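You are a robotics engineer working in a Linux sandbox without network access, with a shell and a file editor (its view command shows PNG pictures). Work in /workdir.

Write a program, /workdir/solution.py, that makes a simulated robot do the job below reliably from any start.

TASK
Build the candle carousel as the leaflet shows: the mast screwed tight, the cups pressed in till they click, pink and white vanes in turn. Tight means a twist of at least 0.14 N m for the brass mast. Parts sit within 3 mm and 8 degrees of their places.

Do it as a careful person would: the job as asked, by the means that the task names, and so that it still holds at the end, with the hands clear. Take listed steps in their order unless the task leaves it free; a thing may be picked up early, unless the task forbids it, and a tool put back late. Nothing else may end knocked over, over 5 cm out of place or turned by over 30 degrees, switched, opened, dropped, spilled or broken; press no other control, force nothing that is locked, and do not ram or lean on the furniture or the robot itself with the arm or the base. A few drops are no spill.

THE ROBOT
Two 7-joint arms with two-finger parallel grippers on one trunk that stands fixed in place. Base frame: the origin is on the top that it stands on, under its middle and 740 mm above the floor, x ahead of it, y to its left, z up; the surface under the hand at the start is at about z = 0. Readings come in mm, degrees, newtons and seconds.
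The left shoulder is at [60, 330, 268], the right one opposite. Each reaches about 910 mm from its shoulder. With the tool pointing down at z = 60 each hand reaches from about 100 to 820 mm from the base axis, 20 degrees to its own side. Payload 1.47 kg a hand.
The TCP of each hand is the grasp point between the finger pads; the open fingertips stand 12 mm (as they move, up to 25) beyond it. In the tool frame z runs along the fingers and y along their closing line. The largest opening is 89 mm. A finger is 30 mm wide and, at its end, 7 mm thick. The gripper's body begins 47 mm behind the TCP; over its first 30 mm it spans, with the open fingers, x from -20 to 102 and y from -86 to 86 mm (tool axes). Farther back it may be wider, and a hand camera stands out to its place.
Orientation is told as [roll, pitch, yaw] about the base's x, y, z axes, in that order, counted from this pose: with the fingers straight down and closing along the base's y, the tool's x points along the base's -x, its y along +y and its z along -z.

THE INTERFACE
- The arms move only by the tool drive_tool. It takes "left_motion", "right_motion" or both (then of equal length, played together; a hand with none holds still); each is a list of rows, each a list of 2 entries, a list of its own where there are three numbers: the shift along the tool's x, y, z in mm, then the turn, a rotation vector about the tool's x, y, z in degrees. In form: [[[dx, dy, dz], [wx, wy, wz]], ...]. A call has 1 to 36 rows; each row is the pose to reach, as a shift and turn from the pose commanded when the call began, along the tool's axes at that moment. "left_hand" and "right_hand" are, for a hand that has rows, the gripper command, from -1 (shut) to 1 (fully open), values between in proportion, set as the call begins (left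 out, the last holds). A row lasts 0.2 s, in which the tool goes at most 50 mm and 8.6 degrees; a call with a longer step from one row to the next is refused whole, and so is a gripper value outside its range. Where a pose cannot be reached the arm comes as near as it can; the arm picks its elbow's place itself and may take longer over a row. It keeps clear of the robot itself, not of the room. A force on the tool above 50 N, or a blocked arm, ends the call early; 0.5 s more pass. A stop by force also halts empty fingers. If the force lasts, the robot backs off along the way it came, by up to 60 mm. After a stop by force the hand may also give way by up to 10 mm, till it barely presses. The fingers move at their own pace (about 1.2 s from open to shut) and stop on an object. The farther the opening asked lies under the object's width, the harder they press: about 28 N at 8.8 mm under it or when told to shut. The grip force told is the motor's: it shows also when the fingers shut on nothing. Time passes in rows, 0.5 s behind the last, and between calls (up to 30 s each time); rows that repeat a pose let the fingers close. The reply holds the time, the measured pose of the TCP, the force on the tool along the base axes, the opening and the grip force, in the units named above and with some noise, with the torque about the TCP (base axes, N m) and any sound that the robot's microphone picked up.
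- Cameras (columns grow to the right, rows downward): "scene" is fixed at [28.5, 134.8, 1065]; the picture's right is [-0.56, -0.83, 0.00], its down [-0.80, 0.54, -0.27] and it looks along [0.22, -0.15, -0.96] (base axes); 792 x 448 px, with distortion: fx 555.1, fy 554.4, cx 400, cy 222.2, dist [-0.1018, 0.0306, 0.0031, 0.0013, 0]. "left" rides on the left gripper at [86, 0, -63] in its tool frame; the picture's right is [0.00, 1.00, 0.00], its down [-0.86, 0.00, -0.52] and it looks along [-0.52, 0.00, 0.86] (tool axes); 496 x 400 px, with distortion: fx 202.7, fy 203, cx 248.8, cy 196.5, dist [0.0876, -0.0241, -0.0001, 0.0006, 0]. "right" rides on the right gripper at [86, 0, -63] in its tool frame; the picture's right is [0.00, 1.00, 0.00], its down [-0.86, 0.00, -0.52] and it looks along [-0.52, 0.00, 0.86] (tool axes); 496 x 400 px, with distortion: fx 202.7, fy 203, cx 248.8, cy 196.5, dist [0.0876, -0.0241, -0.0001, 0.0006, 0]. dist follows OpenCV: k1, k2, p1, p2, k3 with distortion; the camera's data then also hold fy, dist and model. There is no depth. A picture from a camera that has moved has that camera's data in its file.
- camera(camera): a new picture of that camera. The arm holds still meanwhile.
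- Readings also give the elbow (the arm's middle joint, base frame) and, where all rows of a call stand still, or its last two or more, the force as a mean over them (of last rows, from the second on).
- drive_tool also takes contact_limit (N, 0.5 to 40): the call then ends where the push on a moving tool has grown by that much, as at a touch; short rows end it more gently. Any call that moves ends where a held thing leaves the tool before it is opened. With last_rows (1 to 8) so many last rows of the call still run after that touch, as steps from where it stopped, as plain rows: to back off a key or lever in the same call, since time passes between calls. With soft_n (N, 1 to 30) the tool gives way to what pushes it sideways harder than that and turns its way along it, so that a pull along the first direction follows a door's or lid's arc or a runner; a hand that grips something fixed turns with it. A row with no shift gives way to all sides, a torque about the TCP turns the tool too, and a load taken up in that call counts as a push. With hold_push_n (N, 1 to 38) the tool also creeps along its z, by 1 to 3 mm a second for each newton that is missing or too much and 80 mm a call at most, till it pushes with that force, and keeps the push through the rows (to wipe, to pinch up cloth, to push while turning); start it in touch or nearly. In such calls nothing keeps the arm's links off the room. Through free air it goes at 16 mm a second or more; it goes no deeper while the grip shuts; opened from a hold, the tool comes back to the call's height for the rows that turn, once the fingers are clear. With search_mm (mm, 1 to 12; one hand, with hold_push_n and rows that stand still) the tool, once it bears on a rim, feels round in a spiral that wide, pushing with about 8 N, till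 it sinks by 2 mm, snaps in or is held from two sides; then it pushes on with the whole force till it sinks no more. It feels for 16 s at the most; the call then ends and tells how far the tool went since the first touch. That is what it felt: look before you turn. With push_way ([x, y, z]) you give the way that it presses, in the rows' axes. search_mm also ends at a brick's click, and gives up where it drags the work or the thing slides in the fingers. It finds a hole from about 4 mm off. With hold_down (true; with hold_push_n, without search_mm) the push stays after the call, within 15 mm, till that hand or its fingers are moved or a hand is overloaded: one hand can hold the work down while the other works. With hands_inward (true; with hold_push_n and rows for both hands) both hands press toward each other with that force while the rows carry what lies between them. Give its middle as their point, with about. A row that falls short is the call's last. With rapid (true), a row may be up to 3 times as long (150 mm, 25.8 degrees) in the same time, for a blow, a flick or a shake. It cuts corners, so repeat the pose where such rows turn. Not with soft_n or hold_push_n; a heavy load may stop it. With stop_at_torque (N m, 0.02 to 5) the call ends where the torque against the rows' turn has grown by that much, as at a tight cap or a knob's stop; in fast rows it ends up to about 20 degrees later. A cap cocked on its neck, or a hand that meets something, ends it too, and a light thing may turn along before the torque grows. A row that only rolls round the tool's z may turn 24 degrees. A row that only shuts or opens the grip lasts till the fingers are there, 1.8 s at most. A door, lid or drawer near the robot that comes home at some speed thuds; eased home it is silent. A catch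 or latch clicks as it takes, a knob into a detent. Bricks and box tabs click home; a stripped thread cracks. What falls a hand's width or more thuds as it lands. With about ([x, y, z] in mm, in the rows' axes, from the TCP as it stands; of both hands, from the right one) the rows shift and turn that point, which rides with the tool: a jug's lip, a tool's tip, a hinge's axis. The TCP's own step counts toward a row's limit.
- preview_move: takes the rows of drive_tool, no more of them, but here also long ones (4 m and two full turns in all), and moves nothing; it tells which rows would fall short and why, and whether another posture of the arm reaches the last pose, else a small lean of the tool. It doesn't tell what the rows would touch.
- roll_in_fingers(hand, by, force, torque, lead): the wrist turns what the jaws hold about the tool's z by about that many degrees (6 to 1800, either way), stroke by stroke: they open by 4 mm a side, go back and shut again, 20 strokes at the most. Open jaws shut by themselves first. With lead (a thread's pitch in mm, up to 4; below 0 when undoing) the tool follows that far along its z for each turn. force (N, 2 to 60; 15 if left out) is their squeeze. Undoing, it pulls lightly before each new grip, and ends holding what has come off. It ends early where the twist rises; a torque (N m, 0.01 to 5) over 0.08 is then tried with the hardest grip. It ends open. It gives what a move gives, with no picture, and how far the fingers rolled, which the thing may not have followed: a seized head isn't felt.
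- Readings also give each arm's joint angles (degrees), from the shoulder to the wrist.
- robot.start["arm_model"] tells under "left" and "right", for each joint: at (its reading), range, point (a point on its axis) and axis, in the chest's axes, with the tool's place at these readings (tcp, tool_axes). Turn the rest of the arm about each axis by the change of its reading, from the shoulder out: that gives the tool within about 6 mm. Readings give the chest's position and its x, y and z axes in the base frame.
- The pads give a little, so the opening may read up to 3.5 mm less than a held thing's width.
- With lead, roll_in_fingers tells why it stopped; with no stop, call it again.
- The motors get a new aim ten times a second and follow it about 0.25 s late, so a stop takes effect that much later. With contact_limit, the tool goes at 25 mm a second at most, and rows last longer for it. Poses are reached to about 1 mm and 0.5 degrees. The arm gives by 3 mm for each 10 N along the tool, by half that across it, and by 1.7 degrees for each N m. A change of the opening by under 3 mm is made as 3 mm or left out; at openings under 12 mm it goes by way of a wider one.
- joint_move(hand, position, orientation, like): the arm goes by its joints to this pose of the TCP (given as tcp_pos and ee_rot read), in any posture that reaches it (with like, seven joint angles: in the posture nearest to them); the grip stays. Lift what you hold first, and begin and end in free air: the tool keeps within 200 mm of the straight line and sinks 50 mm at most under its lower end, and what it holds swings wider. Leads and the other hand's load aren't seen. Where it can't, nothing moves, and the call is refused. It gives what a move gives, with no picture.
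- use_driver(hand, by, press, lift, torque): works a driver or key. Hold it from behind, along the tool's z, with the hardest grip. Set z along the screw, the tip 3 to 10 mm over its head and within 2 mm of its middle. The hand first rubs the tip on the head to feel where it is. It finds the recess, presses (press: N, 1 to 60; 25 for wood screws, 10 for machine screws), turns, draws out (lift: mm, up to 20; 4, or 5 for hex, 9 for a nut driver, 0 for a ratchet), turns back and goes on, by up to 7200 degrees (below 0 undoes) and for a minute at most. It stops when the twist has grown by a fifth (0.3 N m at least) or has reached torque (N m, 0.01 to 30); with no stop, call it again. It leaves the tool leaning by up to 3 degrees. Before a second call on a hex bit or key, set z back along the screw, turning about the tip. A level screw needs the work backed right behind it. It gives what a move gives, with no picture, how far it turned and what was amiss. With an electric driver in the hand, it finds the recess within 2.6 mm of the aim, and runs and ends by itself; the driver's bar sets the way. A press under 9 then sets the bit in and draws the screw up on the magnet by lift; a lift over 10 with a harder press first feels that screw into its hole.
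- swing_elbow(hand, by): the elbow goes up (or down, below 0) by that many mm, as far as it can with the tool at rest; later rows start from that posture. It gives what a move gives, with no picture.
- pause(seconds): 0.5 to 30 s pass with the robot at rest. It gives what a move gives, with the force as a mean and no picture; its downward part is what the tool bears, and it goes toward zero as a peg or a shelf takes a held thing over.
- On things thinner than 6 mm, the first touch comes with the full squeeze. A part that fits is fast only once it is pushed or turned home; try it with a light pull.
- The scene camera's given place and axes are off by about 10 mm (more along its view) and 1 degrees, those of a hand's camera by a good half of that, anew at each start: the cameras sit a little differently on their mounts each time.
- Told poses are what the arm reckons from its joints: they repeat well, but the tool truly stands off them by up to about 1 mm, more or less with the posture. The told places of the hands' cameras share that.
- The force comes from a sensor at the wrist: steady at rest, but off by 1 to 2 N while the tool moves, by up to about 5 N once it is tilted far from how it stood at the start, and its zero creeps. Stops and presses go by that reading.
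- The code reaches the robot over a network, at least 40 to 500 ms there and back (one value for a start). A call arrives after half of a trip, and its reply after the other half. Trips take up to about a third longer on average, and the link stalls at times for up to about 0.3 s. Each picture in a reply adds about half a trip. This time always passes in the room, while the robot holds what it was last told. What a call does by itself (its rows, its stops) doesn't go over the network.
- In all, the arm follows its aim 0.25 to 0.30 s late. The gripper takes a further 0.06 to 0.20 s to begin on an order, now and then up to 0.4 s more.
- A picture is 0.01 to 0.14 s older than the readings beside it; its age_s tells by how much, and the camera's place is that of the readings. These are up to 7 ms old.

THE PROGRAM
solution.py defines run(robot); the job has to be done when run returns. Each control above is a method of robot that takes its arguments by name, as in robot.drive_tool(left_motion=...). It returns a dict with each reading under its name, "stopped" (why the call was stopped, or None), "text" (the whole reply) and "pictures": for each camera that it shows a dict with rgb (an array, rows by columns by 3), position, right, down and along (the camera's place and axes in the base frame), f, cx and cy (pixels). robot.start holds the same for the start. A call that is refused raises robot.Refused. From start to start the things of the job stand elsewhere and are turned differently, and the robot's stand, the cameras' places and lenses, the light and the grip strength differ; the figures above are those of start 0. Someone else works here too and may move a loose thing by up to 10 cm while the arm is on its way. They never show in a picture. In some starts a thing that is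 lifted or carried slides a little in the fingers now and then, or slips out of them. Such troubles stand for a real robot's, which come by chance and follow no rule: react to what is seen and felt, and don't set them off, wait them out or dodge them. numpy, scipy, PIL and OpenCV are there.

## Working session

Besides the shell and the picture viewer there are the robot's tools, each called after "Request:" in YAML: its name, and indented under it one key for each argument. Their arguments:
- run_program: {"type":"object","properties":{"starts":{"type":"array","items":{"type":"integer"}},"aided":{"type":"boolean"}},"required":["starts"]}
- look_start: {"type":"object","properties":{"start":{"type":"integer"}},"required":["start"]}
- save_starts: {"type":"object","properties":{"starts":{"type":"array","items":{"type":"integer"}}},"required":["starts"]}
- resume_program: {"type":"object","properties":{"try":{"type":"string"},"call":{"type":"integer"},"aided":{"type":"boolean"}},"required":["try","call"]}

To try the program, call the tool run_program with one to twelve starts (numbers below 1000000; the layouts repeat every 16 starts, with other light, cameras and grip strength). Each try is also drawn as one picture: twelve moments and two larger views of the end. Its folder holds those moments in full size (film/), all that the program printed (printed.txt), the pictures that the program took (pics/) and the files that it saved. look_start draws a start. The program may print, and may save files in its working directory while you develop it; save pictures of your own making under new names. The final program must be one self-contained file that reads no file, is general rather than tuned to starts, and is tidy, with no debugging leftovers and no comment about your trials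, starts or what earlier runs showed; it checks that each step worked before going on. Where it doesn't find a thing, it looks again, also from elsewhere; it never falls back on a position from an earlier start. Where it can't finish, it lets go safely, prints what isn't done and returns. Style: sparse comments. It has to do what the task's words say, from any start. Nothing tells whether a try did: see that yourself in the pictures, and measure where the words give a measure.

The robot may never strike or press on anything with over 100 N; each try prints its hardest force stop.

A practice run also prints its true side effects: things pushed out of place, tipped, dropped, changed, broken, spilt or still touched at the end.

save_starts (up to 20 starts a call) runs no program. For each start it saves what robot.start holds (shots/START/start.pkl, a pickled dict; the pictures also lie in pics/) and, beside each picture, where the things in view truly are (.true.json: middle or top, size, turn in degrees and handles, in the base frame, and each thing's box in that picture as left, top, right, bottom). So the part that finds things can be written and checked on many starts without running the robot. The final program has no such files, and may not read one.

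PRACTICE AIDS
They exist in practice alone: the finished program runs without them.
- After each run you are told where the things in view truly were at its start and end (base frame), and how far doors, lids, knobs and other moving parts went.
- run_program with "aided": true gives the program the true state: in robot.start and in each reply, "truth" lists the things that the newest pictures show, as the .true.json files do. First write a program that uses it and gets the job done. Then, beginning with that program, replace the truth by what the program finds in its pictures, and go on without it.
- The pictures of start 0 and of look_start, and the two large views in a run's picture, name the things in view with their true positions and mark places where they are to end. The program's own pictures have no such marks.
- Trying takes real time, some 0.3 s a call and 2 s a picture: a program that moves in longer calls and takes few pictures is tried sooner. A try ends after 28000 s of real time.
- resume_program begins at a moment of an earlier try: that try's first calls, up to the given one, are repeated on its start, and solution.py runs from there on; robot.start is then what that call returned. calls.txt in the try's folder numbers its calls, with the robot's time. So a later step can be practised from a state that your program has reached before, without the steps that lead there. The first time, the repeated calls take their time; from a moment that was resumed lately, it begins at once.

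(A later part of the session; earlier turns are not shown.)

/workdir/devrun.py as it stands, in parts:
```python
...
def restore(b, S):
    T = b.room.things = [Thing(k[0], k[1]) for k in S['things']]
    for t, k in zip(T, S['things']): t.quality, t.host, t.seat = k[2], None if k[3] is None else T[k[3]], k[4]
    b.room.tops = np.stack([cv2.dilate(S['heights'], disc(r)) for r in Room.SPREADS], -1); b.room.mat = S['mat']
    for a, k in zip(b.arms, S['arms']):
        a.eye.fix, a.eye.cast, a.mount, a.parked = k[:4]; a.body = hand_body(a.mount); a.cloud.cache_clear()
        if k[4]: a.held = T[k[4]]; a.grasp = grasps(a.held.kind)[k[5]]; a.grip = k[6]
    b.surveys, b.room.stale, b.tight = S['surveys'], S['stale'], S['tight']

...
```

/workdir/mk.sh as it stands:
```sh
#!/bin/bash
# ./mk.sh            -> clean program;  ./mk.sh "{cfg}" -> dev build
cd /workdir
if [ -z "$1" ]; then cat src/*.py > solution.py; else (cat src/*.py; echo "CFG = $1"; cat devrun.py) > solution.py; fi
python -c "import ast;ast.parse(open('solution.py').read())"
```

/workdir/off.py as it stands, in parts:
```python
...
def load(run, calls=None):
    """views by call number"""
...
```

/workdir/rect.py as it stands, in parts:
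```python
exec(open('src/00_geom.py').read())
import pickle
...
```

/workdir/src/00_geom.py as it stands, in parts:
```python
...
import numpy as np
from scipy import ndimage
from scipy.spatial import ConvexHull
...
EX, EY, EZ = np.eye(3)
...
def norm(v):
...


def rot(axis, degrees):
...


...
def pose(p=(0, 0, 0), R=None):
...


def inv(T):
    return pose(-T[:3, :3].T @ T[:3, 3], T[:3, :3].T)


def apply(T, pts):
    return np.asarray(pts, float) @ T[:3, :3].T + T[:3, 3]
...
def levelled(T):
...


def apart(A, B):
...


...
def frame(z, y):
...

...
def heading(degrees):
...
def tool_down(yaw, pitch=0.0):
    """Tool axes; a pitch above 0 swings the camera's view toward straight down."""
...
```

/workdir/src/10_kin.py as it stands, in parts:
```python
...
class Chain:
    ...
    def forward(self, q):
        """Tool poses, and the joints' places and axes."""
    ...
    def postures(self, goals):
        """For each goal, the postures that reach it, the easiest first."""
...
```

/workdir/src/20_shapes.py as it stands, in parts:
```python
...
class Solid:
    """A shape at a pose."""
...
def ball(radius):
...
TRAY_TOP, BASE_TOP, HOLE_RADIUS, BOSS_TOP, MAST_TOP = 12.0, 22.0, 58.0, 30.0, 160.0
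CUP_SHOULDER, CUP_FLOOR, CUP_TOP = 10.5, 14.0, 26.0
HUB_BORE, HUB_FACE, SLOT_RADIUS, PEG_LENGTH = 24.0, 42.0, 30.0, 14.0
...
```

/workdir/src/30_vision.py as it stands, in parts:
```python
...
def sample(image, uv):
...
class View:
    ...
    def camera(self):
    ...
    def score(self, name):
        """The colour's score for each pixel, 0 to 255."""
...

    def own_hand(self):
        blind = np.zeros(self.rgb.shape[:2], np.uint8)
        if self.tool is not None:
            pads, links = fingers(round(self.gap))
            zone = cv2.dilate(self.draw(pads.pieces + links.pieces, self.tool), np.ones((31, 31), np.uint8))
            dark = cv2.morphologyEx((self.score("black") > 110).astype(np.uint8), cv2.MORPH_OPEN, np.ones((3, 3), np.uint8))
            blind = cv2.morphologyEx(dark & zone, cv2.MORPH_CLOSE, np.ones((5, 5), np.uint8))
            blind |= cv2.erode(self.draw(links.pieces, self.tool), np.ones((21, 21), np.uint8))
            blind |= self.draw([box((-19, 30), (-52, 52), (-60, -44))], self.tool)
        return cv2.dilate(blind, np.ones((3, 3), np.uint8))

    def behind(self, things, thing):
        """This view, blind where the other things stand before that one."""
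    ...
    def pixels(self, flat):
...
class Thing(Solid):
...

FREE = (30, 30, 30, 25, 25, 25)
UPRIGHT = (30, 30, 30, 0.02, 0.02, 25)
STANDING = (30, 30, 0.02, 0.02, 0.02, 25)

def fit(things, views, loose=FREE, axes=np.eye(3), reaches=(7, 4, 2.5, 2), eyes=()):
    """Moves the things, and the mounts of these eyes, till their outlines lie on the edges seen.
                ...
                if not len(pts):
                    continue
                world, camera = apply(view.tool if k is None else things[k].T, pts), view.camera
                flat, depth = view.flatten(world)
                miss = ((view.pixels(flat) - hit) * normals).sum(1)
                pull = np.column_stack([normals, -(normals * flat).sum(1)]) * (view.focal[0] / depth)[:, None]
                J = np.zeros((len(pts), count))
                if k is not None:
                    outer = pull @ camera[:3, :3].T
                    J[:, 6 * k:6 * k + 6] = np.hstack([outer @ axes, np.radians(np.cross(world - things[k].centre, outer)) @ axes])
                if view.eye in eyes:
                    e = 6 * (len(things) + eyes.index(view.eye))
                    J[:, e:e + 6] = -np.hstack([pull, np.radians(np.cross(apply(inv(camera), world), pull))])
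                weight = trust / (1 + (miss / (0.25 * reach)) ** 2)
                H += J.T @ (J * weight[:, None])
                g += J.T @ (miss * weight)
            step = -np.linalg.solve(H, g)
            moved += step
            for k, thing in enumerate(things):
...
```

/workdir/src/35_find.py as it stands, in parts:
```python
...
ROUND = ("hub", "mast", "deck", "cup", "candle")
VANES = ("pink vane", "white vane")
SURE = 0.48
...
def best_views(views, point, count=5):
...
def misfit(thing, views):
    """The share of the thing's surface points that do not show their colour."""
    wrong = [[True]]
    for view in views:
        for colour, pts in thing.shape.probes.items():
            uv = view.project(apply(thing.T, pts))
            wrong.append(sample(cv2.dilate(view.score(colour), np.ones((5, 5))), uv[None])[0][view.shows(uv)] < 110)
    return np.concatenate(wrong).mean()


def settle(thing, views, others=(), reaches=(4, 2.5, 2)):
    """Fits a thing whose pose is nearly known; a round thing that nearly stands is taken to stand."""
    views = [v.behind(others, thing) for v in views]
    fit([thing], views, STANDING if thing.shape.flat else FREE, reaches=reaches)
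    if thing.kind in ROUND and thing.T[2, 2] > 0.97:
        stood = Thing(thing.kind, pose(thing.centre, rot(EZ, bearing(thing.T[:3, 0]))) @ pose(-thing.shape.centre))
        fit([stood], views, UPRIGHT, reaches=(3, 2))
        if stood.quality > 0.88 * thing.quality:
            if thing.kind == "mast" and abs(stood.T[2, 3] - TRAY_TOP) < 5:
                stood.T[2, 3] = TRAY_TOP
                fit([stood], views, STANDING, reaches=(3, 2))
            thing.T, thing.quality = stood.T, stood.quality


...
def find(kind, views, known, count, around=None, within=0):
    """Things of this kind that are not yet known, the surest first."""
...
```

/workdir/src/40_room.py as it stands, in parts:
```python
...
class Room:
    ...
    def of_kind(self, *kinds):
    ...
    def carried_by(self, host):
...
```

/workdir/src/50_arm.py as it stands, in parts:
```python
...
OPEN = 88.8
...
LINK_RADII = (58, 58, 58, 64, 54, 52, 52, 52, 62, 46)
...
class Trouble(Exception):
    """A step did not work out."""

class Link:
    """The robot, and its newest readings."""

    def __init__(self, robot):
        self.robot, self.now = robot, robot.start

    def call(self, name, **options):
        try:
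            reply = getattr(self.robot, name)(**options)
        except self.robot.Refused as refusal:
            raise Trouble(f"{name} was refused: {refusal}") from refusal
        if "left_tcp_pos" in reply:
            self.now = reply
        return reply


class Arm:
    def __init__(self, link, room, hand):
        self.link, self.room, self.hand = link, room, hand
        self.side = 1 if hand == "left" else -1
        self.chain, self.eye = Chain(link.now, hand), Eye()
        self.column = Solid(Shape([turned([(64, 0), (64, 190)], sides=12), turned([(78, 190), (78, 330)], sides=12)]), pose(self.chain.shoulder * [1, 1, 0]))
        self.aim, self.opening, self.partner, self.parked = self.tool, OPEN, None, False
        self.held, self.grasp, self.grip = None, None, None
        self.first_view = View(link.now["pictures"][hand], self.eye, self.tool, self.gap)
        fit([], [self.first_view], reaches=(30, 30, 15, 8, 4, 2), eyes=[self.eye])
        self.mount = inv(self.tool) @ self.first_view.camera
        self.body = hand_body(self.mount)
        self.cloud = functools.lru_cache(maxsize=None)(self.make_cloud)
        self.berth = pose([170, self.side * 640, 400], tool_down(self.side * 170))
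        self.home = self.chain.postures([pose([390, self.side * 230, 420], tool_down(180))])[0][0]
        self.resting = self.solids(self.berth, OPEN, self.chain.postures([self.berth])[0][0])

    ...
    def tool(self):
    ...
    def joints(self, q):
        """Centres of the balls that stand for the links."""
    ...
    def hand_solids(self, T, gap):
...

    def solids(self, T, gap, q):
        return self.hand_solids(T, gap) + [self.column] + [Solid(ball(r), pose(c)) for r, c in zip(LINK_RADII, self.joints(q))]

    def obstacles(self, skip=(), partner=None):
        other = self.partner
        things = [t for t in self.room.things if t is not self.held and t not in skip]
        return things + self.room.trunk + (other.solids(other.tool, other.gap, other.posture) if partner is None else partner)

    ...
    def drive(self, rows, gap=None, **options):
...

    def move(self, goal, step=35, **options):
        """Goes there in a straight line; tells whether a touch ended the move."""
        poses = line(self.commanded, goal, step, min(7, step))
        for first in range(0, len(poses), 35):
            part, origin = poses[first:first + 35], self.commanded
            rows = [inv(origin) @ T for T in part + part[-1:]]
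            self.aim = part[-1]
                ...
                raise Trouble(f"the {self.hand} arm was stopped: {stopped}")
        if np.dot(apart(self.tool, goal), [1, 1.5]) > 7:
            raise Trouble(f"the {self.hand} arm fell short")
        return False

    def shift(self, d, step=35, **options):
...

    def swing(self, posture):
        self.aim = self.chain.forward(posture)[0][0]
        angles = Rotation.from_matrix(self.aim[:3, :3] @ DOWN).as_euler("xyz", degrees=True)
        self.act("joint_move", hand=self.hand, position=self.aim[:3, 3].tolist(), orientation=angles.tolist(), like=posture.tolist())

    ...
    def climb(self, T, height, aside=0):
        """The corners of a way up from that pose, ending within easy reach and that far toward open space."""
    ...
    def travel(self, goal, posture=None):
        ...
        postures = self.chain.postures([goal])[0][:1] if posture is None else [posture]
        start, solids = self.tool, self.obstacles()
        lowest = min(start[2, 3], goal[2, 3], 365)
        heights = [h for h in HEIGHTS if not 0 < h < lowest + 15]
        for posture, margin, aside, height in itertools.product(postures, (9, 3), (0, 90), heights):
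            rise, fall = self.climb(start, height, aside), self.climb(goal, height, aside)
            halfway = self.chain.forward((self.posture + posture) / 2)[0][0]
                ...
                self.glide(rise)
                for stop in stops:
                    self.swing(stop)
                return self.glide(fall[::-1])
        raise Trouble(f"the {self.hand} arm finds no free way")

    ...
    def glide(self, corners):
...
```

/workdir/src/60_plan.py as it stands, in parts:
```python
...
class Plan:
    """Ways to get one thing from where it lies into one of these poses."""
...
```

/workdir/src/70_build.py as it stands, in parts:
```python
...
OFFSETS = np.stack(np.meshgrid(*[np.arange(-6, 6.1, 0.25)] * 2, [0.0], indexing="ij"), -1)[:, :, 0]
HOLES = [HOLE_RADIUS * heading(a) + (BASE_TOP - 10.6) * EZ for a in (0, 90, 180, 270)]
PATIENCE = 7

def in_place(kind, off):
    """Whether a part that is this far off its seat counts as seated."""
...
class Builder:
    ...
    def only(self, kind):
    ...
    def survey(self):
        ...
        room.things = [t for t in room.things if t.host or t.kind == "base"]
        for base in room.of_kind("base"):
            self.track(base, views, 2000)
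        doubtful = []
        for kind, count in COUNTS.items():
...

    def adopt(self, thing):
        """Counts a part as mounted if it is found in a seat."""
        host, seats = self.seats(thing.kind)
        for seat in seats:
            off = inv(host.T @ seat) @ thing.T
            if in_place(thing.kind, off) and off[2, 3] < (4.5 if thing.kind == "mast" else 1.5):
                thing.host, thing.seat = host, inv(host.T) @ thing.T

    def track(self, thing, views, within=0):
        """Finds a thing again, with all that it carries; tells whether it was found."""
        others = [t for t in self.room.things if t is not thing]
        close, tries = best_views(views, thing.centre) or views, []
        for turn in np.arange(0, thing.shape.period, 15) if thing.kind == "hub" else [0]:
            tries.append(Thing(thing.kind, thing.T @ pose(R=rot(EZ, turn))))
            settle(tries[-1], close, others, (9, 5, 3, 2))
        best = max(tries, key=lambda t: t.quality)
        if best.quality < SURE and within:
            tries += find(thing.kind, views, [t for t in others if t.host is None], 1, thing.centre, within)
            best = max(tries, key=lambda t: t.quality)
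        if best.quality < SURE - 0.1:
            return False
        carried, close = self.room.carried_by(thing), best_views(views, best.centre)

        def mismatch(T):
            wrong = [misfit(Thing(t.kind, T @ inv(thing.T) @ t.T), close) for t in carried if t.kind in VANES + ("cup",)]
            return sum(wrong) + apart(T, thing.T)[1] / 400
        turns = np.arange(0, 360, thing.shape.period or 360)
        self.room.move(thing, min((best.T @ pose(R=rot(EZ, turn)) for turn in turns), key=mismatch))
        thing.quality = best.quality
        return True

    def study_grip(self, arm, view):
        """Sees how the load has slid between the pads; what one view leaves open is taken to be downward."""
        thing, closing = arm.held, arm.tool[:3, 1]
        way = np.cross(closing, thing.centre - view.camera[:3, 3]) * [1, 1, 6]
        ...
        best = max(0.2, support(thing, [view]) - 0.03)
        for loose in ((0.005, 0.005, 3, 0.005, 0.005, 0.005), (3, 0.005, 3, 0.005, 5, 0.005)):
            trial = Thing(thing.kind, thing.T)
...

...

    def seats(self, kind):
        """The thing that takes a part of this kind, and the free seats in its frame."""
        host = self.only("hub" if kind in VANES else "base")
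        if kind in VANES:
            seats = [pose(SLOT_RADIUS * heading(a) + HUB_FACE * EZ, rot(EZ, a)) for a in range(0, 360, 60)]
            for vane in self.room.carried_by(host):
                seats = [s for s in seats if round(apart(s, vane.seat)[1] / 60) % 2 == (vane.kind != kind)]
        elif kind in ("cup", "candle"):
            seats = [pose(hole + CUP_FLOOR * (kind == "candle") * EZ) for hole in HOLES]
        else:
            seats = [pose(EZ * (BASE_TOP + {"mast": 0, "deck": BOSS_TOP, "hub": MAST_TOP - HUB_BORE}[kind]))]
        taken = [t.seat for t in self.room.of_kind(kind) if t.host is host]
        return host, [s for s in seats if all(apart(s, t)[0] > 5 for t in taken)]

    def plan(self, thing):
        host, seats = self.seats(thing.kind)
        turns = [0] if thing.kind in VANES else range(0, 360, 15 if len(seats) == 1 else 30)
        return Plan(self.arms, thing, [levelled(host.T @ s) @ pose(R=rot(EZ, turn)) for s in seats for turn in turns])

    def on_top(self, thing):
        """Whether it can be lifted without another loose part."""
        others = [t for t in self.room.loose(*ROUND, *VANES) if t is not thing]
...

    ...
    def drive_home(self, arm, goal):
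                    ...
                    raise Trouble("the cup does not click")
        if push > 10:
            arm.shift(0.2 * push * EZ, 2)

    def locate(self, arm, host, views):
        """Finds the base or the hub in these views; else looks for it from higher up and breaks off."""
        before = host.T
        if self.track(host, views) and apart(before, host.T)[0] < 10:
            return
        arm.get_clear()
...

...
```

```bash
cd /workdir && ./tr.sh 024 a 314 332 130; echo; ./tr.sh 024 a 340 347 190; echo; ./tr.sh 024 a 474 484 130; python - <<'E'
import pickle,glob
import numpy as np
L=pickle.load(open(glob.glob('/workdir/runs/024*')[0]+'/log.pkl','rb'))
for k in (321,322,344,479,480,481):
    n,kw,r=L['log'][k-1]; print(k,n,kw.get('like') and np.round(kw['like']),np.round(r['left_joint angles']),np.round(r['right_joint angles']),r['left_elbow'],r['right_elbow'])
E
```

```text
# 314 L 6 t798 [385.6 99.2 139.9] [11 10 118] F [-0.8 -0.2 -0.3] g 28.8
# 315 L 7 t800 [391.6 85.1 140.] [0 0 150] F [-0.8 -0.1 -0.4] g 28.8
# 316 L 2 t801 [392. 84.7 121.3] [0 0 150] F [-0.6 -0.1 -0.2] g 28.8
# 318 L 10 t805 [388.1 100.2 121.3] [0 0 -150] F [-0.8 -0.3 -0.2] g 28.8
319: track base@[320. 78.4 17.5] t0 y11 q0.83 True TRUE [1. -0.4 -0.5] t0 y-123
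319: in_place cup [-0.2 0.6 1.4] [-0. 0. -5.7] True
319: ==== step at call 319 mount a cup cpu 110
# 320 L 7 t812 [388. 100.2 340.1] [0 0 -150] F [-0.9 0. -0.1] g 28.8
# 321 L joint 0 t816 [169.3 639.8 399.5] [0 0 170] F [-0.5 -0.2 -0.1] g 28.8
# 321 joint_move REFUSED it found no way there; nothing moved
# 321 joint_move REFUSED it found no way there; nothing moved
# 322 R 4 t822 [208.7 -558.8 400.5] [0 0 -170] F [-0.1 0.1 0.9] g 88.8
# 323 R joint 0 t826 [199. 90.4 339.7] [0 0 -30] F [0.2 0.6 0.5] g 88.8
# 324 R 6 t828 [140.9 160.4 169.7] [0 0 -30] F [0. 0.7 0.7] g 88.8
# 325 R 3 t830 [141.3 159.2 111.9] [0 0 -30] F [0. 0.2 1.] g 88.8
# 327 R 2 t833 [141.3 159.7 140.3] [0 0 -30] F [0.2 0.1 0.7] g 88.8
# 328 R 4 t835 [198.8 89.7 139.9] [0 0 -30] F [-0.1 0. 1.] g 88.8
# 329 R 14 t838 [209.7 83.6 140.1] [0 0 -120] F [-0.2 0.2 0.9] g 88.8
# 330 R 14 t842 [219.1 76.3 139.7] [0 0 150] F [0.1 0.1 0.8] g 88.8
# 331 R 4 t844 [162.6 146.6 140.1] [0 0 150] F [-0.3 0.3 1.1] g 88.8
# 332 R 2 t845 [163.3 146.4 112.1] [0 0 150] F [-0.1 0.3 1.] g 88.8

# 340 R 3 right_h=-1.0 t863 [152.5 153.2 39.4] [0 0 -101] F [-0.1 0.5 1.2] g 19.3
# 341 R 6 t865 [152.4 153.7 64.4] [0 0 -101] F [0. 0.1 0.4] g 19.3
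# 342 R 5 t867 [152.4 153.9 109.7] [0 0 -101] F [0. 0.2 0.3] g 19.3
343: grip [-0.2 0. 0.3] [0. -0.2 0.] chg 0.4/0.0 q0.69 
343: >> put right choice(2.3 right tilt0 q[52 13 0 134 0 33 -34])
# 344 R 5 t869 [152.2 153.7 145.5] [0 0 -101] F [-0.2 0.5 0.7] g 19.3 right hand out of reach, approached as far as the arm can: r
344: !! TROUBLE in put the right arm fell short
344: >> recover
344: ==== step at call 344 mount a cup cpu 126
344: >> put right choice(2.3 right tilt0 q[52 13 0 134 0 33 -34])
# 345 R 3 t870 [152.3 153.6 145.2] [0 0 -101] F [-0.1 0.4 0.5] g 19.3 right hand out of reach, approached as far as the arm can: r
345: !! TROUBLE in put the right arm fell short
345: >> recover
345: ==== step at call 345 mount a cup cpu 126
345: >> put right choice(2.3 right tilt0 q[52 13 0 134 0 33 -34])
# 346 R 3 t872 [152.3 153.7 145.2] [0 0 -101] F [-0.2 0.4 0.6] g 19.3 right hand out of reach, approached as far as the arm can: r
346: !! TROUBLE in put the right arm fell short
346: >> recover
346: >> lay_down right
# 347 R 10 t875 [407.9 184.3 89.1] [0 0 -135] F [-0.1 0.6 0.7] g 19.3

# 474 R 4 t1151 [186.7 68. 69.8] [0 0 -124] F [-0.3 0. 0.5] g 30.5
# 475 R 14 t1155 [185.7 66.8 69.4] [0 0 -124] F [-0.6 0. 0.5] g 30.5
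# 476 R 8 contact=4 t1157 [186.7 66.7 39.2] [0 0 -124] F [-0.6 0.3 0.6] g 30.5
# 477 R 3 right_h=-1.0 t1159 [186.8 66.8 39.3] [0 0 -124] F [-0.7 0.1 0.5] g 18.8
# 478 R 6 t1161 [187.1 67. 63.] [0 0 -124] F [-0.6 0. 0.8] g 0.0 stopped in row 5 : the held thing left the tool;
478: !! TROUBLE in take the cup left the fingers
478: >> recover
478: ==== step at call 478 mount a cup cpu 180
478: >> survey
# 479 R 8 t1164 [187.6 67.2 339.2] [0 0 -124] F [-0.5 0.3 0.3] g 0.0
# 479 joint_move REFUSED it found no way there; nothing moved
479: !! TROUBLE in survey joint_move was refused: it found no way there; nothing moved
479: >> recover
479: ==== step at call 479 mount a cup cpu 181
479: >> survey
# 480 R 3 t1166 [187.9 67.2 399.9] [0 0 -124] F [-0.9 0.1 0.2] g 0.0
# 481 R joint 0 t1170 [170. -639.4 399.8] [0 0 -170] F [-0.9 0.6 0.3] g 0.0
# 482 L 2 left_ha=1.0 t1172 [169.7 639.8 399.6] [0 0 170] F [-1.2 -0.2 0.] g 88.8
# 483 L 8 t1174 [314.3 639.3 337.4] [-7 4 -148] F [-0.7 -0.2 -0.2] g 88.8
# 484 L 7 t1176 [457.3 639.6 275.2] [0 15 -109] F [-0.9 -0.3 -0.1] g 88.8
321 joint_move [-71. -27.   0. 114.   0.  93. -80.] [-67. -27.  -3. 114.  -1.  93. -79.] [-67. -27.  -2. 114.  -1.  93. -79.] [24.0, 252.0, 552.9] [24.9, -251.9, 552.9]
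322 drive_tool None [-67. -27.  -2. 114.  -1.  93. -79.] [-65. -38.   5. 121.   3.  96. -71.] [24.0, 252.0, 552.9] [5.9, -204.0, 531.9]
344 drive_tool None [-67. -27.  -2. 114.  -1.  93. -79.] [ 65.  10.  14. 119.  -3.  51.   3.] [24.0, 252.0, 552.9] [90.9, -232.1, 547.0]
479 drive_tool None [-67. -27.  -3. 114.  -1.  93. -79.] [ 70. -12.   2. 111.   1.  81.  16.] [24.0, 252.1, 553.1] [55.0, -336.9, 566.1]
480 drive_tool None [-67. -27.  -3. 114.  -1.  93. -79.] [ 69. -10.   3.  99.   1.  91.  16.] [24.0, 252.1, 553.1] [57.9, -328.9, 565.8]
481 joint_move [-71. -27.   0. 114.   0.  93. -81.] [-67. -27.  -3. 114.  -1.  93. -79.] [-67. -27.  -2. 114.  -1.  93. -79.] [24.0, 252.1, 553.1] [25.0, -251.0, 552.9]
```

```bash
cd /workdir && ls shots | tr '\n' ' '; python - <<'E'
import cv2,glob,numpy as np
ims=[cv2.resize(cv2.imread(glob.glob('/workdir/shots/%d/pics/*scene.png'%s)[0]),None,fx=.5,fy=.5,interpolation=cv2.INTER_AREA) for s in range(16)]
cv2.imwrite('/workdir/v/a.png',np.vstack([np.hstack(ims[i:i+4]) for i in range(0,16,4)]))
E
```

```text
0 1 10 11 12 13 14 15 2 3 4 5 6 7 8 9 
```

View /workdir/v/a.png

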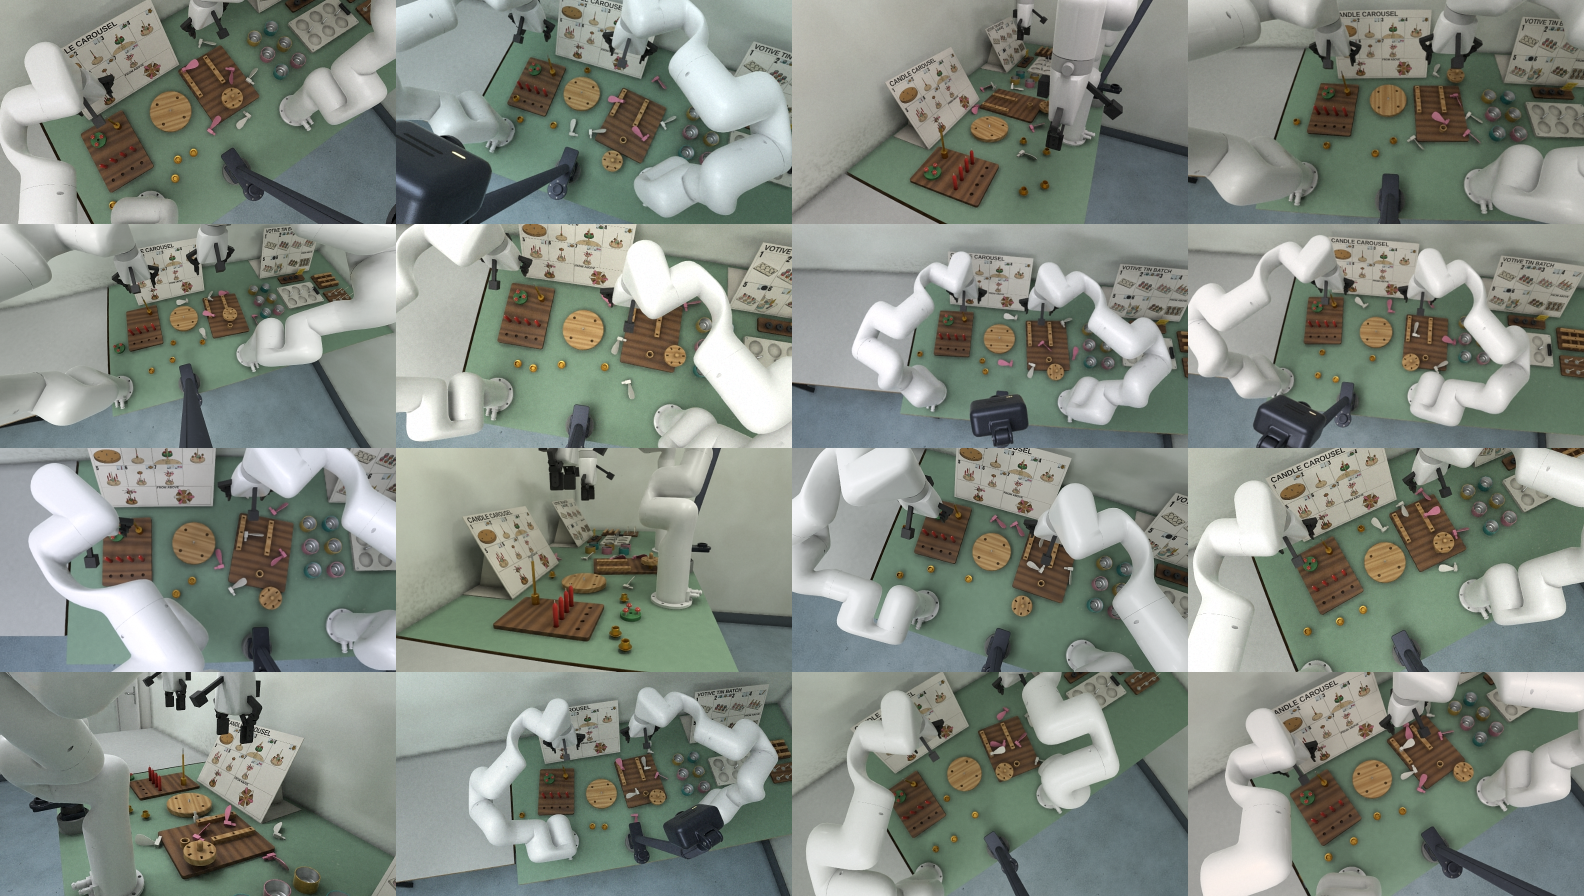

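```bash
cd /workdir && python - <<'E'
import re
def sub(f,a,b,n=1):
    s=open(f).read(); assert s.count(a)>=1,(f,a); open(f,'w').write(s.replace(a,b) if n==0 else s.replace(a,b,n))
# vision
sub('src/30_vision.py','''FREE = (30, 30, 30, 25, 25, 25)
UPRIGHT = (30, 30, 30, 0.02, 0.02, 25)
STANDING = (30, 30, 0.02, 0.02, 0.02, 25)''','''FIXED = 1e-4
FREE = (30, 30, 30, 25, 25, 25)
UPRIGHT = (30, 30, 30, FIXED, FIXED, 25)
STANDING = (30, 30, FIXED, FIXED, FIXED, 25)
HANGING = (30, 30, FIXED, 0.5, 0.5, 25)''')
sub('src/30_vision.py','''                    outer = pull @ camera[:3, :3].T
                    J[:, 6 * k:6 * k + 6] = np.hstack([outer @ axes, np.radians(np.cross(world - things[k].centre, outer)) @ axes])
''','''                    outer, up = pull @ camera[:3, :3].T, things[k].T[:3, 2]
                    spin = np.radians(np.cross(world - things[k].centre, outer))
                    if things[k].shape.period <= 90:  # only its marks tell how a round thing is turned
                        spin -= np.outer((spin @ up) * (trust == 1), up)
                    J[:, 6 * k:6 * k + 6] = np.hstack([outer @ axes, spin @ axes])
''')
sub('src/30_vision.py','''    def own_hand(self):''','''    def near(self, name):
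        """The best score within two pixels."""
        if (name,) not in self.scores:
            self.scores[name,] = cv2.dilate(self.score(name), np.ones((5, 5)))
        return self.scores[name,]

    def own_hand(self):''')
sub('src/35_find.py','''sample(cv2.dilate(view.score(colour), np.ones((5, 5))), uv[None])''','''sample(view.near(colour), uv[None])''')
sub('src/35_find.py','''def settle(thing, views, others=(), reaches=(4, 2.5, 2)):
    """Fits a thing whose pose is nearly known; a round thing that nearly stands is taken to stand."""
    views = [v.behind(others, thing) for v in views]
    fit([thing], views, STANDING if thing.shape.flat else FREE, reaches=reaches)
    if thing.kind in ROUND and thing.T[2, 2] > 0.97:''','''def settle(thing, views, others=(), reaches=(4, 2.5, 2), loose=FREE):
    """Fits a thing whose pose is nearly known; a round thing that nearly stands is taken to stand."""
    views = [v.behind(others, thing) for v in views]
    fit([thing], views, STANDING if thing.shape.flat else loose, reaches=reaches)
    if loose is FREE and thing.kind in ROUND and thing.T[2, 2] > 0.97:''')
# arm
sub('src/50_arm.py','''class Link:''','''class Refusal(Trouble):
    """The robot did not take an order."""


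class Link:''')
sub('src/50_arm.py','''raise Trouble(f"{name} was refused''','''raise Refusal(f"{name} was refused''')
sub('src/50_arm.py','''        self.first_view = View(link.now["pictures"][hand], self.eye, self.tool, self.gap)
        fit([], [self.first_view], reaches=(30, 30, 15, 8, 4, 2), eyes=[self.eye])
        self.mount = inv(self.tool) @ self.first_view.camera''','''        view = View(link.now["pictures"][hand], self.eye, self.tool, self.gap)
        fit([], [view], reaches=(30, 30, 15, 8, 4, 2), eyes=[self.eye])
        self.mount = inv(self.tool) @ view.camera''')
sub('src/50_arm.py','pose([170, self.side * 640, 400], tool_down(self.side * 170))','pose([330, self.side * 650, 420], tool_down(self.side * 190))')
sub('src/50_arm.py','''        self.resting = self.solids(self.berth, OPEN, self.chain.postures([self.berth])[0][0])''','''        self.resting = self.solids(self.berth, OPEN, self.chain.postures([self.berth])[0][0], 20)''')
sub('src/50_arm.py','''    def solids(self, T, gap, q):
        return self.hand_solids(T, gap) + [self.column] + [Solid(ball(r), pose(c)) for r, c in zip(LINK_RADII, self.joints(q))]''','''    def solids(self, T, gap, q, extra=0):
        links = [Solid(ball(r + extra), pose(c)) for r, c in zip(LINK_RADII, self.joints(q))]
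        return self.hand_solids(T, gap) + [self.column] + links''')
sub('src/50_arm.py','''        return things + self.room.trunk + (other.solids(other.tool, other.gap, other.posture) if partner is None else partner)''','''        if partner is None:
            partner = other.solids(other.tool, other.gap, other.posture, 20 * other.parked)
        return things + self.room.trunk + partner''')
sub('src/50_arm.py','''    def move(self, goal, step=35, **options):''','''    def move(self, goal, step=35, again=True, **options):''')
sub('src/50_arm.py','''        if np.dot(apart(self.tool, goal), [1, 1.5]) > 7:
            raise Trouble(f"the {self.hand} arm fell short")
        return False
''','''        if np.dot(apart(self.tool, goal), [1, 1.5]) < 6:
            return False
        if not again or apart(self.tool, goal)[0] > 15:
            raise Trouble(f"the {self.hand} arm fell short")
        self.aim = self.tool
        return self.move(goal, step, False, **options)
''')
sub('src/50_arm.py','''    def swing(self, posture):
        self.aim = self.chain.forward(posture)[0][0]
''','''    def ease(self):
        """Takes the push off the tool."""
        for _ in range(3):
            push = self.link.now[self.hand + "_wrist_force"][2]
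            if push > 5:
                self.drive([[(0.3 * push * self.tool[2, :3]).tolist(), [0, 0, 0]]] * 3)
        self.aim = self.tool

    def swing(self, posture):
        middle, self.aim = self.chain.forward([(self.posture + posture) / 2, posture])[0]
        if norm((middle - (self.tool + self.aim) / 2)[:3, 3]) > 130:
            self.swing((self.posture + posture) / 2)
            return self.swing(posture)
''')
sub('src/50_arm.py','''        start, solids = self.tool, self.obstacles()
        lowest = min(start[2, 3], goal[2, 3], 365)''','''        solids, lowest = self.obstacles(), min(self.tool[2, 3], goal[2, 3], 365)''')
sub('src/50_arm.py','''self.climb(start, height, aside), self.climb(goal''','''self.climb(self.tool, height, aside), self.climb(goal''')
sub('src/50_arm.py','''                for stop in stops:
                    self.swing(stop)
                return self.glide(fall[::-1])
''','''                with contextlib.suppress(Refusal):
                    for stop in stops:
                        self.swing(stop)
                    return self.glide(fall[::-1])
''')
# build
s=open('src/70_build.py').read()
a=s.index('    def adopt('); b=s.index('    def study_grip(')
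s=s[:a]+'''    def adopt(self, thing):
        """Counts a part as mounted if it is found in a seat."""
        for host, seat in self.seats(thing.kind):
            off = inv(host.T @ seat) @ thing.T
            if in_place(thing.kind, off) and off[2, 3] < (4.5 if thing.kind == "mast" else 1.5):
                thing.host, thing.seat = host, inv(host.T) @ thing.T

    def track(self, thing, views, within=0):
        """Finds a thing again, with all that it carries; tells whether it was found."""
        others, carried = [t for t in self.room.things if t is not thing], self.room.carried_by(thing)
        close, period = best_views(views, thing.centre) or views, thing.shape.period or 360
        loose = FREE if thing.host is None else HANGING if thing.kind == "hub" else STANDING
        marked = thing.kind in ("base", "hub") and sum(t.kind in VANES + ("cup",) for t in carried) < len(thing.shape.marks)
        tries = [Thing(thing.kind, thing.T @ pose(R=rot(EZ, turn))) for turn in (range(0, period, 15) if marked else [0])]
        for trial in tries:
            settle(trial, close, others, (9, 5, 3, 2), loose)
        best = max(tries, key=lambda t: t.quality + 0.02 * (t is tries[0]))
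        if best.quality < SURE and within:
            found = find(thing.kind, views, [t for t in others if t.host is None], 1, thing.centre, within)
            best = max([best] + found, key=lambda t: t.quality)
        if best.quality < SURE - 0.1:
            return False
        close = best_views(views, best.centre)
        if carried and not marked and norm(best.centre - thing.centre) > 4:
            period = 4

        def mismatch(T):
            wrong = [misfit(Thing(t.kind, T @ inv(thing.T) @ t.T), close) for t in carried if t.kind not in ("mast", "deck", "hub")]
            return sum(wrong) + apart(T, thing.T)[1] / 400
        self.room.move(thing, min((best.T @ pose(R=rot(EZ, turn)) for turn in range(0, 360, period)), key=mismatch))
        thing.quality = best.quality
        return True

'''+s[b:]
a=s.index('    def seats('); b=s.index('    def on_top(')
s=s[:a]+'''    def seats(self, kind):
        """The free seats for a part of this kind: the thing that has each, and the pose in its frame."""
        host = self.only("hub" if kind in VANES else "base")
        if kind in VANES:
            seats = [(host, pose(SLOT_RADIUS * heading(a) + HUB_FACE * EZ, rot(EZ, a))) for a in range(0, 360, 60)]
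            for vane in self.room.carried_by(host):
                seats = [(h, s) for h, s in seats if round(apart(s, vane.seat)[1] / 60) % 2 == (vane.kind != kind)]
        elif kind == "candle":
            seats = [(cup, pose(CUP_FLOOR * EZ)) for cup in self.room.of_kind("cup") if cup.host]
        elif kind == "cup":
            seats = [(host, pose(HOLE_RADIUS * heading(a) + (BASE_TOP - CUP_SHOULDER) * EZ)) for a in (0, 90, 180, 270)]
        else:
            seats = [(host, pose(EZ * (BASE_TOP + {"mast": 0, "deck": BOSS_TOP, "hub": MAST_TOP - HUB_BORE}[kind])))]
        return [(h, s) for h, s in seats if not any(t.host is h and apart(s, t.seat)[0] < 5 for t in self.room.of_kind(kind))]

    def plan(self, thing):
        seats = self.seats(thing.kind)
        turns = [0] if thing.kind in VANES else range(0, 360, 15 if len(seats) == 1 else 30)
        return Plan(self.arms, thing, [levelled(h.T @ s) @ pose(R=rot(EZ, turn)) for h, s in seats for turn in turns])

'''+s[b:]
s=s.replace('''HOLES = [HOLE_RADIUS * heading(a) + (BASE_TOP - 10.6) * EZ for a in (0, 90, 180, 270)]
''','')
s=s.replace('''        host, seats = self.seats(thing.kind)
        seat = min(seats, key=lambda s: apart(host.T @ s, choice.goal)[0])
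''','''        host, seat = min(self.seats(thing.kind), key=lambda pair: apart(pair[0].T @ pair[1], choice.goal)[0])
''')
s=s.replace('''        if push > 10:
            arm.shift(0.2 * push * EZ, 2)
''','''            arm.ease()
''')
s=s.replace('''        for base in room.of_kind("base"):
            self.track(base, views, 2000)
''','''        for thing in room.of_kind("base") + room.of_kind("hub"):
            self.track(thing, views, 2000 * (thing.kind == "base"))
''')
s=s.replace('''(0.005, 0.005, 3, 0.005, 0.005, 0.005), (3, 0.005, 3, 0.005, 5, 0.005)''','''(FIXED, FIXED, 3, FIXED, FIXED, FIXED), (3, FIXED, 3, FIXED, 5, FIXED)''')
s=s.replace('''            self.track(host, views)
        raise Trouble("the carousel''','''            self.track(host, views)
        raise Trouble("the carousel''')
s=s.replace('"""Finds the base or the hub in these views;','"""Finds the thing that has the seat in these views;')
open('src/70_build.py','w').write(s)
E
grep -n "def swing" -A12 src/50_arm.py; ./mk.sh "{'try':'024_start0','call':580}"; ls runs | tail -3
```

```text
205:    def swing(self, posture):
206-        middle, self.aim = self.chain.forward([(self.posture + posture) / 2, posture])[0]
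207-        if norm((middle - (self.tool + self.aim) / 2)[:3, 3]) > 130:
208-            self.swing((self.posture + posture) / 2)
209-            return self.swing(posture)
210-        angles = Rotation.from_matrix(self.aim[:3, :3] @ DOWN).as_euler("xyz", degrees=True)
211-        self.act("joint_move", hand=self.hand, position=self.aim[:3, 3].tolist(), orientation=angles.tolist(), like=posture.tolist())
212-
213-    def trace(self, corners, q):
214-        """Poses and postures along straight lines, or None where the arm cannot follow."""
215-        poses = corners[:1] + [T for a, b in zip(corners, corners[1:]) for T in line(a, b, 14, 5)]
216-        postures = self.chain.follow(q, poses)
217-        if postures is not None and self.chain.margin(postures).min() > min(self.chain.margin(q), 6) - 1:
022_start0
023_start0
024_start0
```

```bash
cd /workdir && ./tr.sh 024 s 540 600 120 | head -12
```

```text
544: !! TROUBLE in put the right arm fell short
546: ==== step at call 546 mount a candle cpu 202
546: >> survey
580: track base@[320.4 77.7 17.5] t0 y23 q0.85 True TRUE [0.6 0.3 -0.5] t0 y-123
585: track candle@[271.7 269.8 43.6] t0 y-36 q0.59 True TRUE [0.3 0.2 -4.6] t0 y-92
585: >> take candle@[271.7 269.8 43.6] t0 y-36 q0.59 choice(2.2 left grasp(w13 z[-0. -0. -1.] y[-0.5 0.9 0.]) tilt0 q[42
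590: track candle@[271.7 269.8 42.6] t0 y-87 q0.62 True TRUE [0.3 0.2 -3.6] t0 y-92
596: grip [0.2 0. 0.5] [-0. -0. 0.] chg 0.4/0.0 q0.55 TRUE [-0.6 -0.1 -4.] t1 y-92
596: >> put left choice(0.0 left tilt0 q[47 3 0 139 0 39 130])
```

Request:
resume_program:
  try: "024_start0"
  call: 580
  aided: true

```text
start 0: the program ran to its end; ended at 1972 s after 302 calls; force stops 0; side effects: none; picture: runs/025_start0/film.png
truly, at the start (base frame, mm): carousel base middle [322.0, 78.0, 17.0], turned -104.0 degrees; toadstool deck middle [377.0, 364.0, 28.0], turned -92.0 degrees; red chime candle middle [276.0, 389.0, 39.0], turned -92.0 degrees; red chime candle middle [274.0, 349.0, 39.0], turned -92.0 degrees; red chime candle middle [273.0, 309.0, 39.0], turned -92.0 degrees; red chime candle middle [272.0, 269.0, 39.0], turned -92.0 degrees; rotor hub middle [229.0, -141.0, 46.0], turned -90.0 degrees; pink vane middle [429.0, -81.0, 31.0], turned -90.0 degrees; white vane middle [146.0, -131.0, 8.0], turned 101.0 degrees; pink vane middle [180.0, -35.0, 17.0], turned -72.0 degrees; white vane middle [263.0, -276.0, 15.0], turned -69.0 degrees; pink vane middle [317.0, -192.0, 24.0], turned 138.0 degrees; white vane middle [485.0, -201.0, 8.0], turned -138.0 degrees; brass mast middle [380.0, 276.0, 92.0], turned -92.0 degrees; brass candle cup middle [100.0, 198.0, 13.0], turned -85.0 degrees; brass candle cup middle [142.0, 436.0, 13.0], turned 97.0 degrees
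truly, at the end (base frame, mm): carousel base middle [319.0, 64.0, 17.0], turned -123.0 degrees; toadstool deck middle [319.0, 63.0, 68.0], turned -168.0 degrees; red chime candle middle [248.0, 184.0, 37.0], turned 31.0 degrees; red chime candle middle [376.0, 75.0, 62.0], turned 55.0 degrees; red chime candle middle [409.0, 153.0, 37.0], turned -93.0 degrees; red chime candle middle [181.0, 124.0, 37.0], turned -82.0 degrees; rotor hub middle [229.0, -141.0, 46.0], turned -90.0 degrees; pink vane middle [429.0, -81.0, 31.0], turned -90.0 degrees; white vane middle [146.0, -131.0, 8.0], turned 101.0 degrees; pink vane middle [180.0, -35.0, 17.0], turned -72.0 degrees; white vane middle [263.0, -276.0, 15.0], turned -69.0 degrees; pink vane middle [317.0, -192.0, 24.0], turned 138.0 degrees; white vane middle [485.0, -201.0, 8.0], turned -138.0 degrees; brass mast middle [319.0, 64.0, 102.0], turned -39.0 degrees; brass candle cup middle [262.0, 52.0, 26.0], turned -167.0 degrees; brass candle cup middle [376.0, 75.0, 26.0], turned 99.0 degrees
Setback: the carousel is not where it was.
Setback: the carousel is not where it was.
Setback: the carousel is not where it was.
Setback: the carousel is not where it was.
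Setback: the candle is not seen in its place.
Setback: the carousel is not where it was.
Setback: the carousel is not where it was.
Not done: mount a candle, mount a candle, mount a candle, mount a candle, mount a hub, mount a pink vane, mount a white vane, mount a pink vane, mount a white vane, mount a pink vane, mount a white vane.
calls 882 pics 91 cpu 62 left 11
```

```bash
cd /workdir && ./tr.sh 025 s 580 900 130 | grep -v "grip\|step at" | head -60
```

```text
585: track candle@[271.4 270.3 42.7] t3 y3 q0.67 True TRUE [0.6 -0.3 -3.7] t0 y-92
585: >> take candle@[271.4 270.3 42.7] t3 y3 q0.67 choice(1.3 left grasp(w13 z[-0. -0. -1.] y[-0.9 -0.5 0.]) tilt3 q[17 -33 0 175 
588: track candle@[271.2 270.5 42.2] t3 y3 q0.70 True TRUE [0.8 -0.5 -3.2] t0 y-92
595: >> put left choice(0.0 left tilt0 q[47 3 0 138 0 39 130])
599: track cup@[342.9 24.2 24.4] t0 y83 q0.80 False 
606: track base@[319.6 77.1 17.5] t0 y24 q0.75 True TRUE [1.4 -0.1 -0.5] t0 y-123
606: track cup@[331.3 20.1 24.4] t0 y83 q0.63 True 
606: !! TROUBLE in put the carousel is not where it was
606: >> put left choice(0.0 left tilt0 q[49 2 0 139 0 39 132])
609: track cup@[331.7 19.3 24.4] t0 y73 q0.56 True 
611: track cup@[331.5 19.6 24.2] t0 y81 q0.68 True 
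617: track cup@[331.9 19.1 23.9] t0 y75 q0.56 True 
623: track cup@[332.1 19.1 22.8] t0 y85 q0.53 True 
630: track cup@[333.1 17.2 20.2] t0 y69 q0.42 True 
637: track cup@[333.1 17.2 20.2] t0 y69 q0.42 False 
645: track base@[318.1 64. 17.5] t0 y10 q0.71 True TRUE [0.9 -1. -0.5] t0 y-124
645: track cup@[316.6 2.6 20.1] t0 y55 q0.42 False 
645: !! TROUBLE in put the carousel is not where it was
645: >> put left choice(0.0 left tilt2 q[52 4 0 139 -4 38 -70])
647: track cup@[316.6 2.6 20.1] t0 y55 q0.42 False 
653: track base@[318.4 63.9 17.4] t0 y17 q0.75 True TRUE [0.6 -0.9 -0.4] t0 y-124
653: track cup@[324.7 2.8 20.1] t0 y62 q0.42 False 
653: !! TROUBLE in put the carousel is not where it was
653: >> lay_down left
658: >> survey
693: track base@[318.8 63.3 17.2] t0 y18 q0.81 True TRUE [0.2 -0.3 -0.2] t0 y-124
698: track candle@[273.3 350.2 40.7] t0 y2 q0.64 True TRUE [0.7 -0.2 -1.7] t0 y-92
698: >> take candle@[273.3 350.2 40.7] t0 y2 q0.64 choice(4.1 left grasp(w13 z[-0. -0. -1.] y[0. 1. 0.]) tilt0 q[31 -49 -51 176 -4
701: track candle@[273.9 349.6 41.2] t0 y2 q0.64 True TRUE [0.1 0.4 -2.2] t0 y-92
707: >> put left choice(0.0 left tilt0 q[51 4 0 138 0 38 113])
713: track cup@[324.6 2. 19.9] t0 y62 q0.42 False 
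720: track base@[317.9 62.9 16.7] t0 y3 q0.73 True TRUE [1.1 0.1 0.3] t0 y-124
720: track cup@[305.9 2.1 19.3] t0 y47 q0.42 False 
720: !! TROUBLE in put the carousel is not where it was
720: >> put left choice(0.0 left tilt0 q[40 2 0 140 0 38 10])
722: track cup@[374.6 75.7 22.3] t0 y-89 q0.68 True TRUE [1.4 -0.7 3.7] t0 y98
724: track cup@[374.3 76.1 19.7] t0 y-81 q0.56 True TRUE [1.7 -1.1 6.3] t0 y98
740: track cup@[374.3 76.1 19.7] t0 y-81 q0.56 False TRUE [1.7 -1.1 6.3] t0 y99
740: in_place candle [0.9 1.1 3.1] [-0.7 -1.8 5.6] False
740: !! TROUBLE in put the candle is not seen in its place
740: >> survey
773: track base@[319. 63.9 15.3] t0 y6 q0.56 True TRUE [0. 0.1 1.7] t0 y-123
789: track candle@[272.8 309.4 40.4] t0 y2 q0.58 True TRUE [0.2 0.6 -1.4] t0 y-92
789: >> take candle@[272.8 309.4 40.4] t0 y2 q0.58 choice(2.9 right grasp(w13 z[-0. -0. -1.] y[0.7 -0.7 0.]) tilt0 q[72 51 0 68 0 
792: track candle@[273.2 309.2 41.] t0 y2 q0.63 True TRUE [-0.2 0.8 -2.] t0 y-92
799: >> put right choice(0.0 right tilt0 q[53 4 0 139 0 38 18])
804: track cup@[310. 3. 17.6] t0 y50 q0.42 False 
811: track base@[318.6 62.5 11.8] t0 y10 q0.55 True TRUE [0.4 1.5 5.2] t0 y-123
811: track cup@[305.7 1.6 13.5] t0 y49 q0.42 False 
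811: !! TROUBLE in put the carousel is not where it was
811: >> lay_down right
815: >> survey
845: track base@[318.7 63.3 7.9] t0 y19 q0.66 True TRUE [0.3 0.7 9.1] t0 y-123
858: track candle@[274.7 390.1 41.3] t0 y1 q0.64 True TRUE [0.3 -0.1 -2.3] t0 y-92
858: >> take candle@[274.7 390.1 41.3] t0 y1 q0.64 choice(8.6 left grasp(w13 z[-0. -0. -1.] y[0. 1. 0.]) tilt0 q[-37 -38 30 176 27
862: track candle@[274.9 389.6 41.6] t0 y1 q0.68 True TRUE [0.1 0.4 -2.6] t0 y-92
868: >> put left choice(2.0 left tilt0 q[39 -9 0 156 0 34 100])
870: track cup@[321.3 120. 11.1] t0 y32 q0.85 False 
877: track base@[317.5 63.7 3.6] t1 y-36 q0.62 True TRUE [1.5 0.3 13.4] t0 y-123
877: track cup@[375.2 77.6 5.2] t1 y-26 q0.85 False TRUE [0.8 -2.6 20.8] t0 y99
```

```bash
cd /workdir && python - <<'E'
def sub(f,a,b,n=1):
    s=open(f).read(); assert s.count(a)>=1,(f,a); open(f,'w').write(s.replace(a,b) if n==0 else s.replace(a,b,n))
sub('src/00_geom.py','''def inv(T):
    return pose(-T[:3, :3].T @ T[:3, 3], T[:3, :3].T)


''','')
sub('src/00_geom.py','''from scipy import ndimage''','''from numpy.linalg import inv
from scipy import ndimage''')
sub('src/70_build.py','''if carried and not marked and norm(best.centre - thing.centre) > 4:''','''if thing.kind in ("base", "hub") and not marked and (within or norm(best.centre - thing.centre) > 4):''')
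sub('devrun.py','''Thing(k[0], k[1]) for k''','''Thing(k[0], pose(k[1][:3, 3], Rotation.from_matrix(k[1][:3, :3]).as_matrix())) for k''')
import pickle,numpy as np
S=pickle.load(open('runs/024_start0/states.pkl','rb'))
for k in (438,546,580,'end'):
    if k in S:
        T=[t for t in S[k]['things'] if t[0]=='base'][0][1]; print(k,np.abs(T[:3,:3].T@T[:3,:3]-np.eye(3)).max())
print([k for k in S])
E
./mk.sh "{'try':'024_start0','call':546}"
```

```text
546 0.00012069311279450101
580 0.0003620356383566836
end 5954.815864182565
[2, 50, 68, 86, 97, 113, 130, 142, 179, 193, 227, 240, 276, 292, 319, 343, 344, 345, 350, 393, 411, 431, 447, 462, 478, 479, 514, 529, 546, 580, 596, 650, 659, 665, 702, 721, 731, 740, 744, 785, 'end']
```

Request:
resume_program:
  try: "024_start0"
  call: 546
  aided: true

```text
start 0: the program ran to its end; ended at 3548 s after 1056 calls; force stops 0; side effects: none; picture: runs/026_start0/film.png
truly, at the start (base frame, mm): carousel base middle [322.0, 78.0, 17.0], turned -104.0 degrees; toadstool deck middle [377.0, 364.0, 28.0], turned -92.0 degrees; red chime candle middle [276.0, 389.0, 39.0], turned -92.0 degrees; red chime candle middle [274.0, 349.0, 39.0], turned -92.0 degrees; red chime candle middle [273.0, 309.0, 39.0], turned -92.0 degrees; red chime candle middle [272.0, 269.0, 39.0], turned -92.0 degrees; rotor hub middle [229.0, -141.0, 46.0], turned -90.0 degrees; pink vane middle [429.0, -81.0, 31.0], turned -90.0 degrees; white vane middle [146.0, -131.0, 8.0], turned 101.0 degrees; pink vane middle [180.0, -35.0, 17.0], turned -72.0 degrees; white vane middle [263.0, -276.0, 15.0], turned -69.0 degrees; pink vane middle [317.0, -192.0, 24.0], turned 138.0 degrees; white vane middle [485.0, -201.0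, 8.0], turned -138.0 degrees; brass mast middle [380.0, 276.0, 92.0], turned -92.0 degrees; brass candle cup middle [100.0, 198.0, 13.0], turned -85.0 degrees; brass candle cup middle [142.0, 436.0, 13.0], turned 97.0 degrees
truly, at the end (base frame, mm): carousel base middle [322.0, 77.0, 17.0], turned -124.0 degrees; toadstool deck middle [323.0, 77.0, 68.0], turned -167.0 degrees; red chime candle middle [266.0, 66.0, 62.0], turned 34.0 degrees; red chime candle middle [311.0, 134.0, 62.0], turned -146.0 degrees; red chime candle middle [333.0, 20.0, 62.0], turned 172.0 degrees; rotor hub middle [322.0, 77.0, 192.0], turned -82.0 degrees; pink vane middle [273.0, 41.0, 203.0], turned -142.0 degrees; white vane middle [265.0, 101.0, 201.0], turned 158.0 degrees; pink vane middle [180.0, -35.0, 17.0], turned -72.0 degrees; white vane middle [369.0, 115.0, 204.0], turned 38.0 degrees; pink vane middle [313.0, 138.0, 202.0], turned 97.0 degrees; white vane middle [329.0, 18.0, 205.0], turned -82.0 degrees; brass candle cup middle [265.0, 66.0, 26.0], turned -168.0 degrees; brass candle cup middle [311.0, 134.0, 26.0], turned 116.0 degrees; tin batch leaflet middle [588.0, -690.0, 133.0], turned -90.0 degrees; nut board middle [442.0, -710.0, 11.0], turned -90.0 degrees
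Setback: the pink vane left the fingers.
Setback: the white vane does not go in.
Setback: the right arm finds no free way.
Setback: the right arm finds no free way.
Setback: the right arm finds no free way.
Setback: the right arm finds no free way.
Setback: the right arm finds no free way.
Setback: the right arm finds no free way.
Setback: no pink vane is found where it can be taken.
Setback: the right arm finds no free way.
Setback: the right arm finds no free way.
Setback: the right arm finds no free way.
Setback: the right arm finds no free way.
Setback: the right arm finds no free way.
Setback: the right arm finds no free way.
Not done: mount a pink vane.
calls 1602 pics 261 cpu 294 left 1
```

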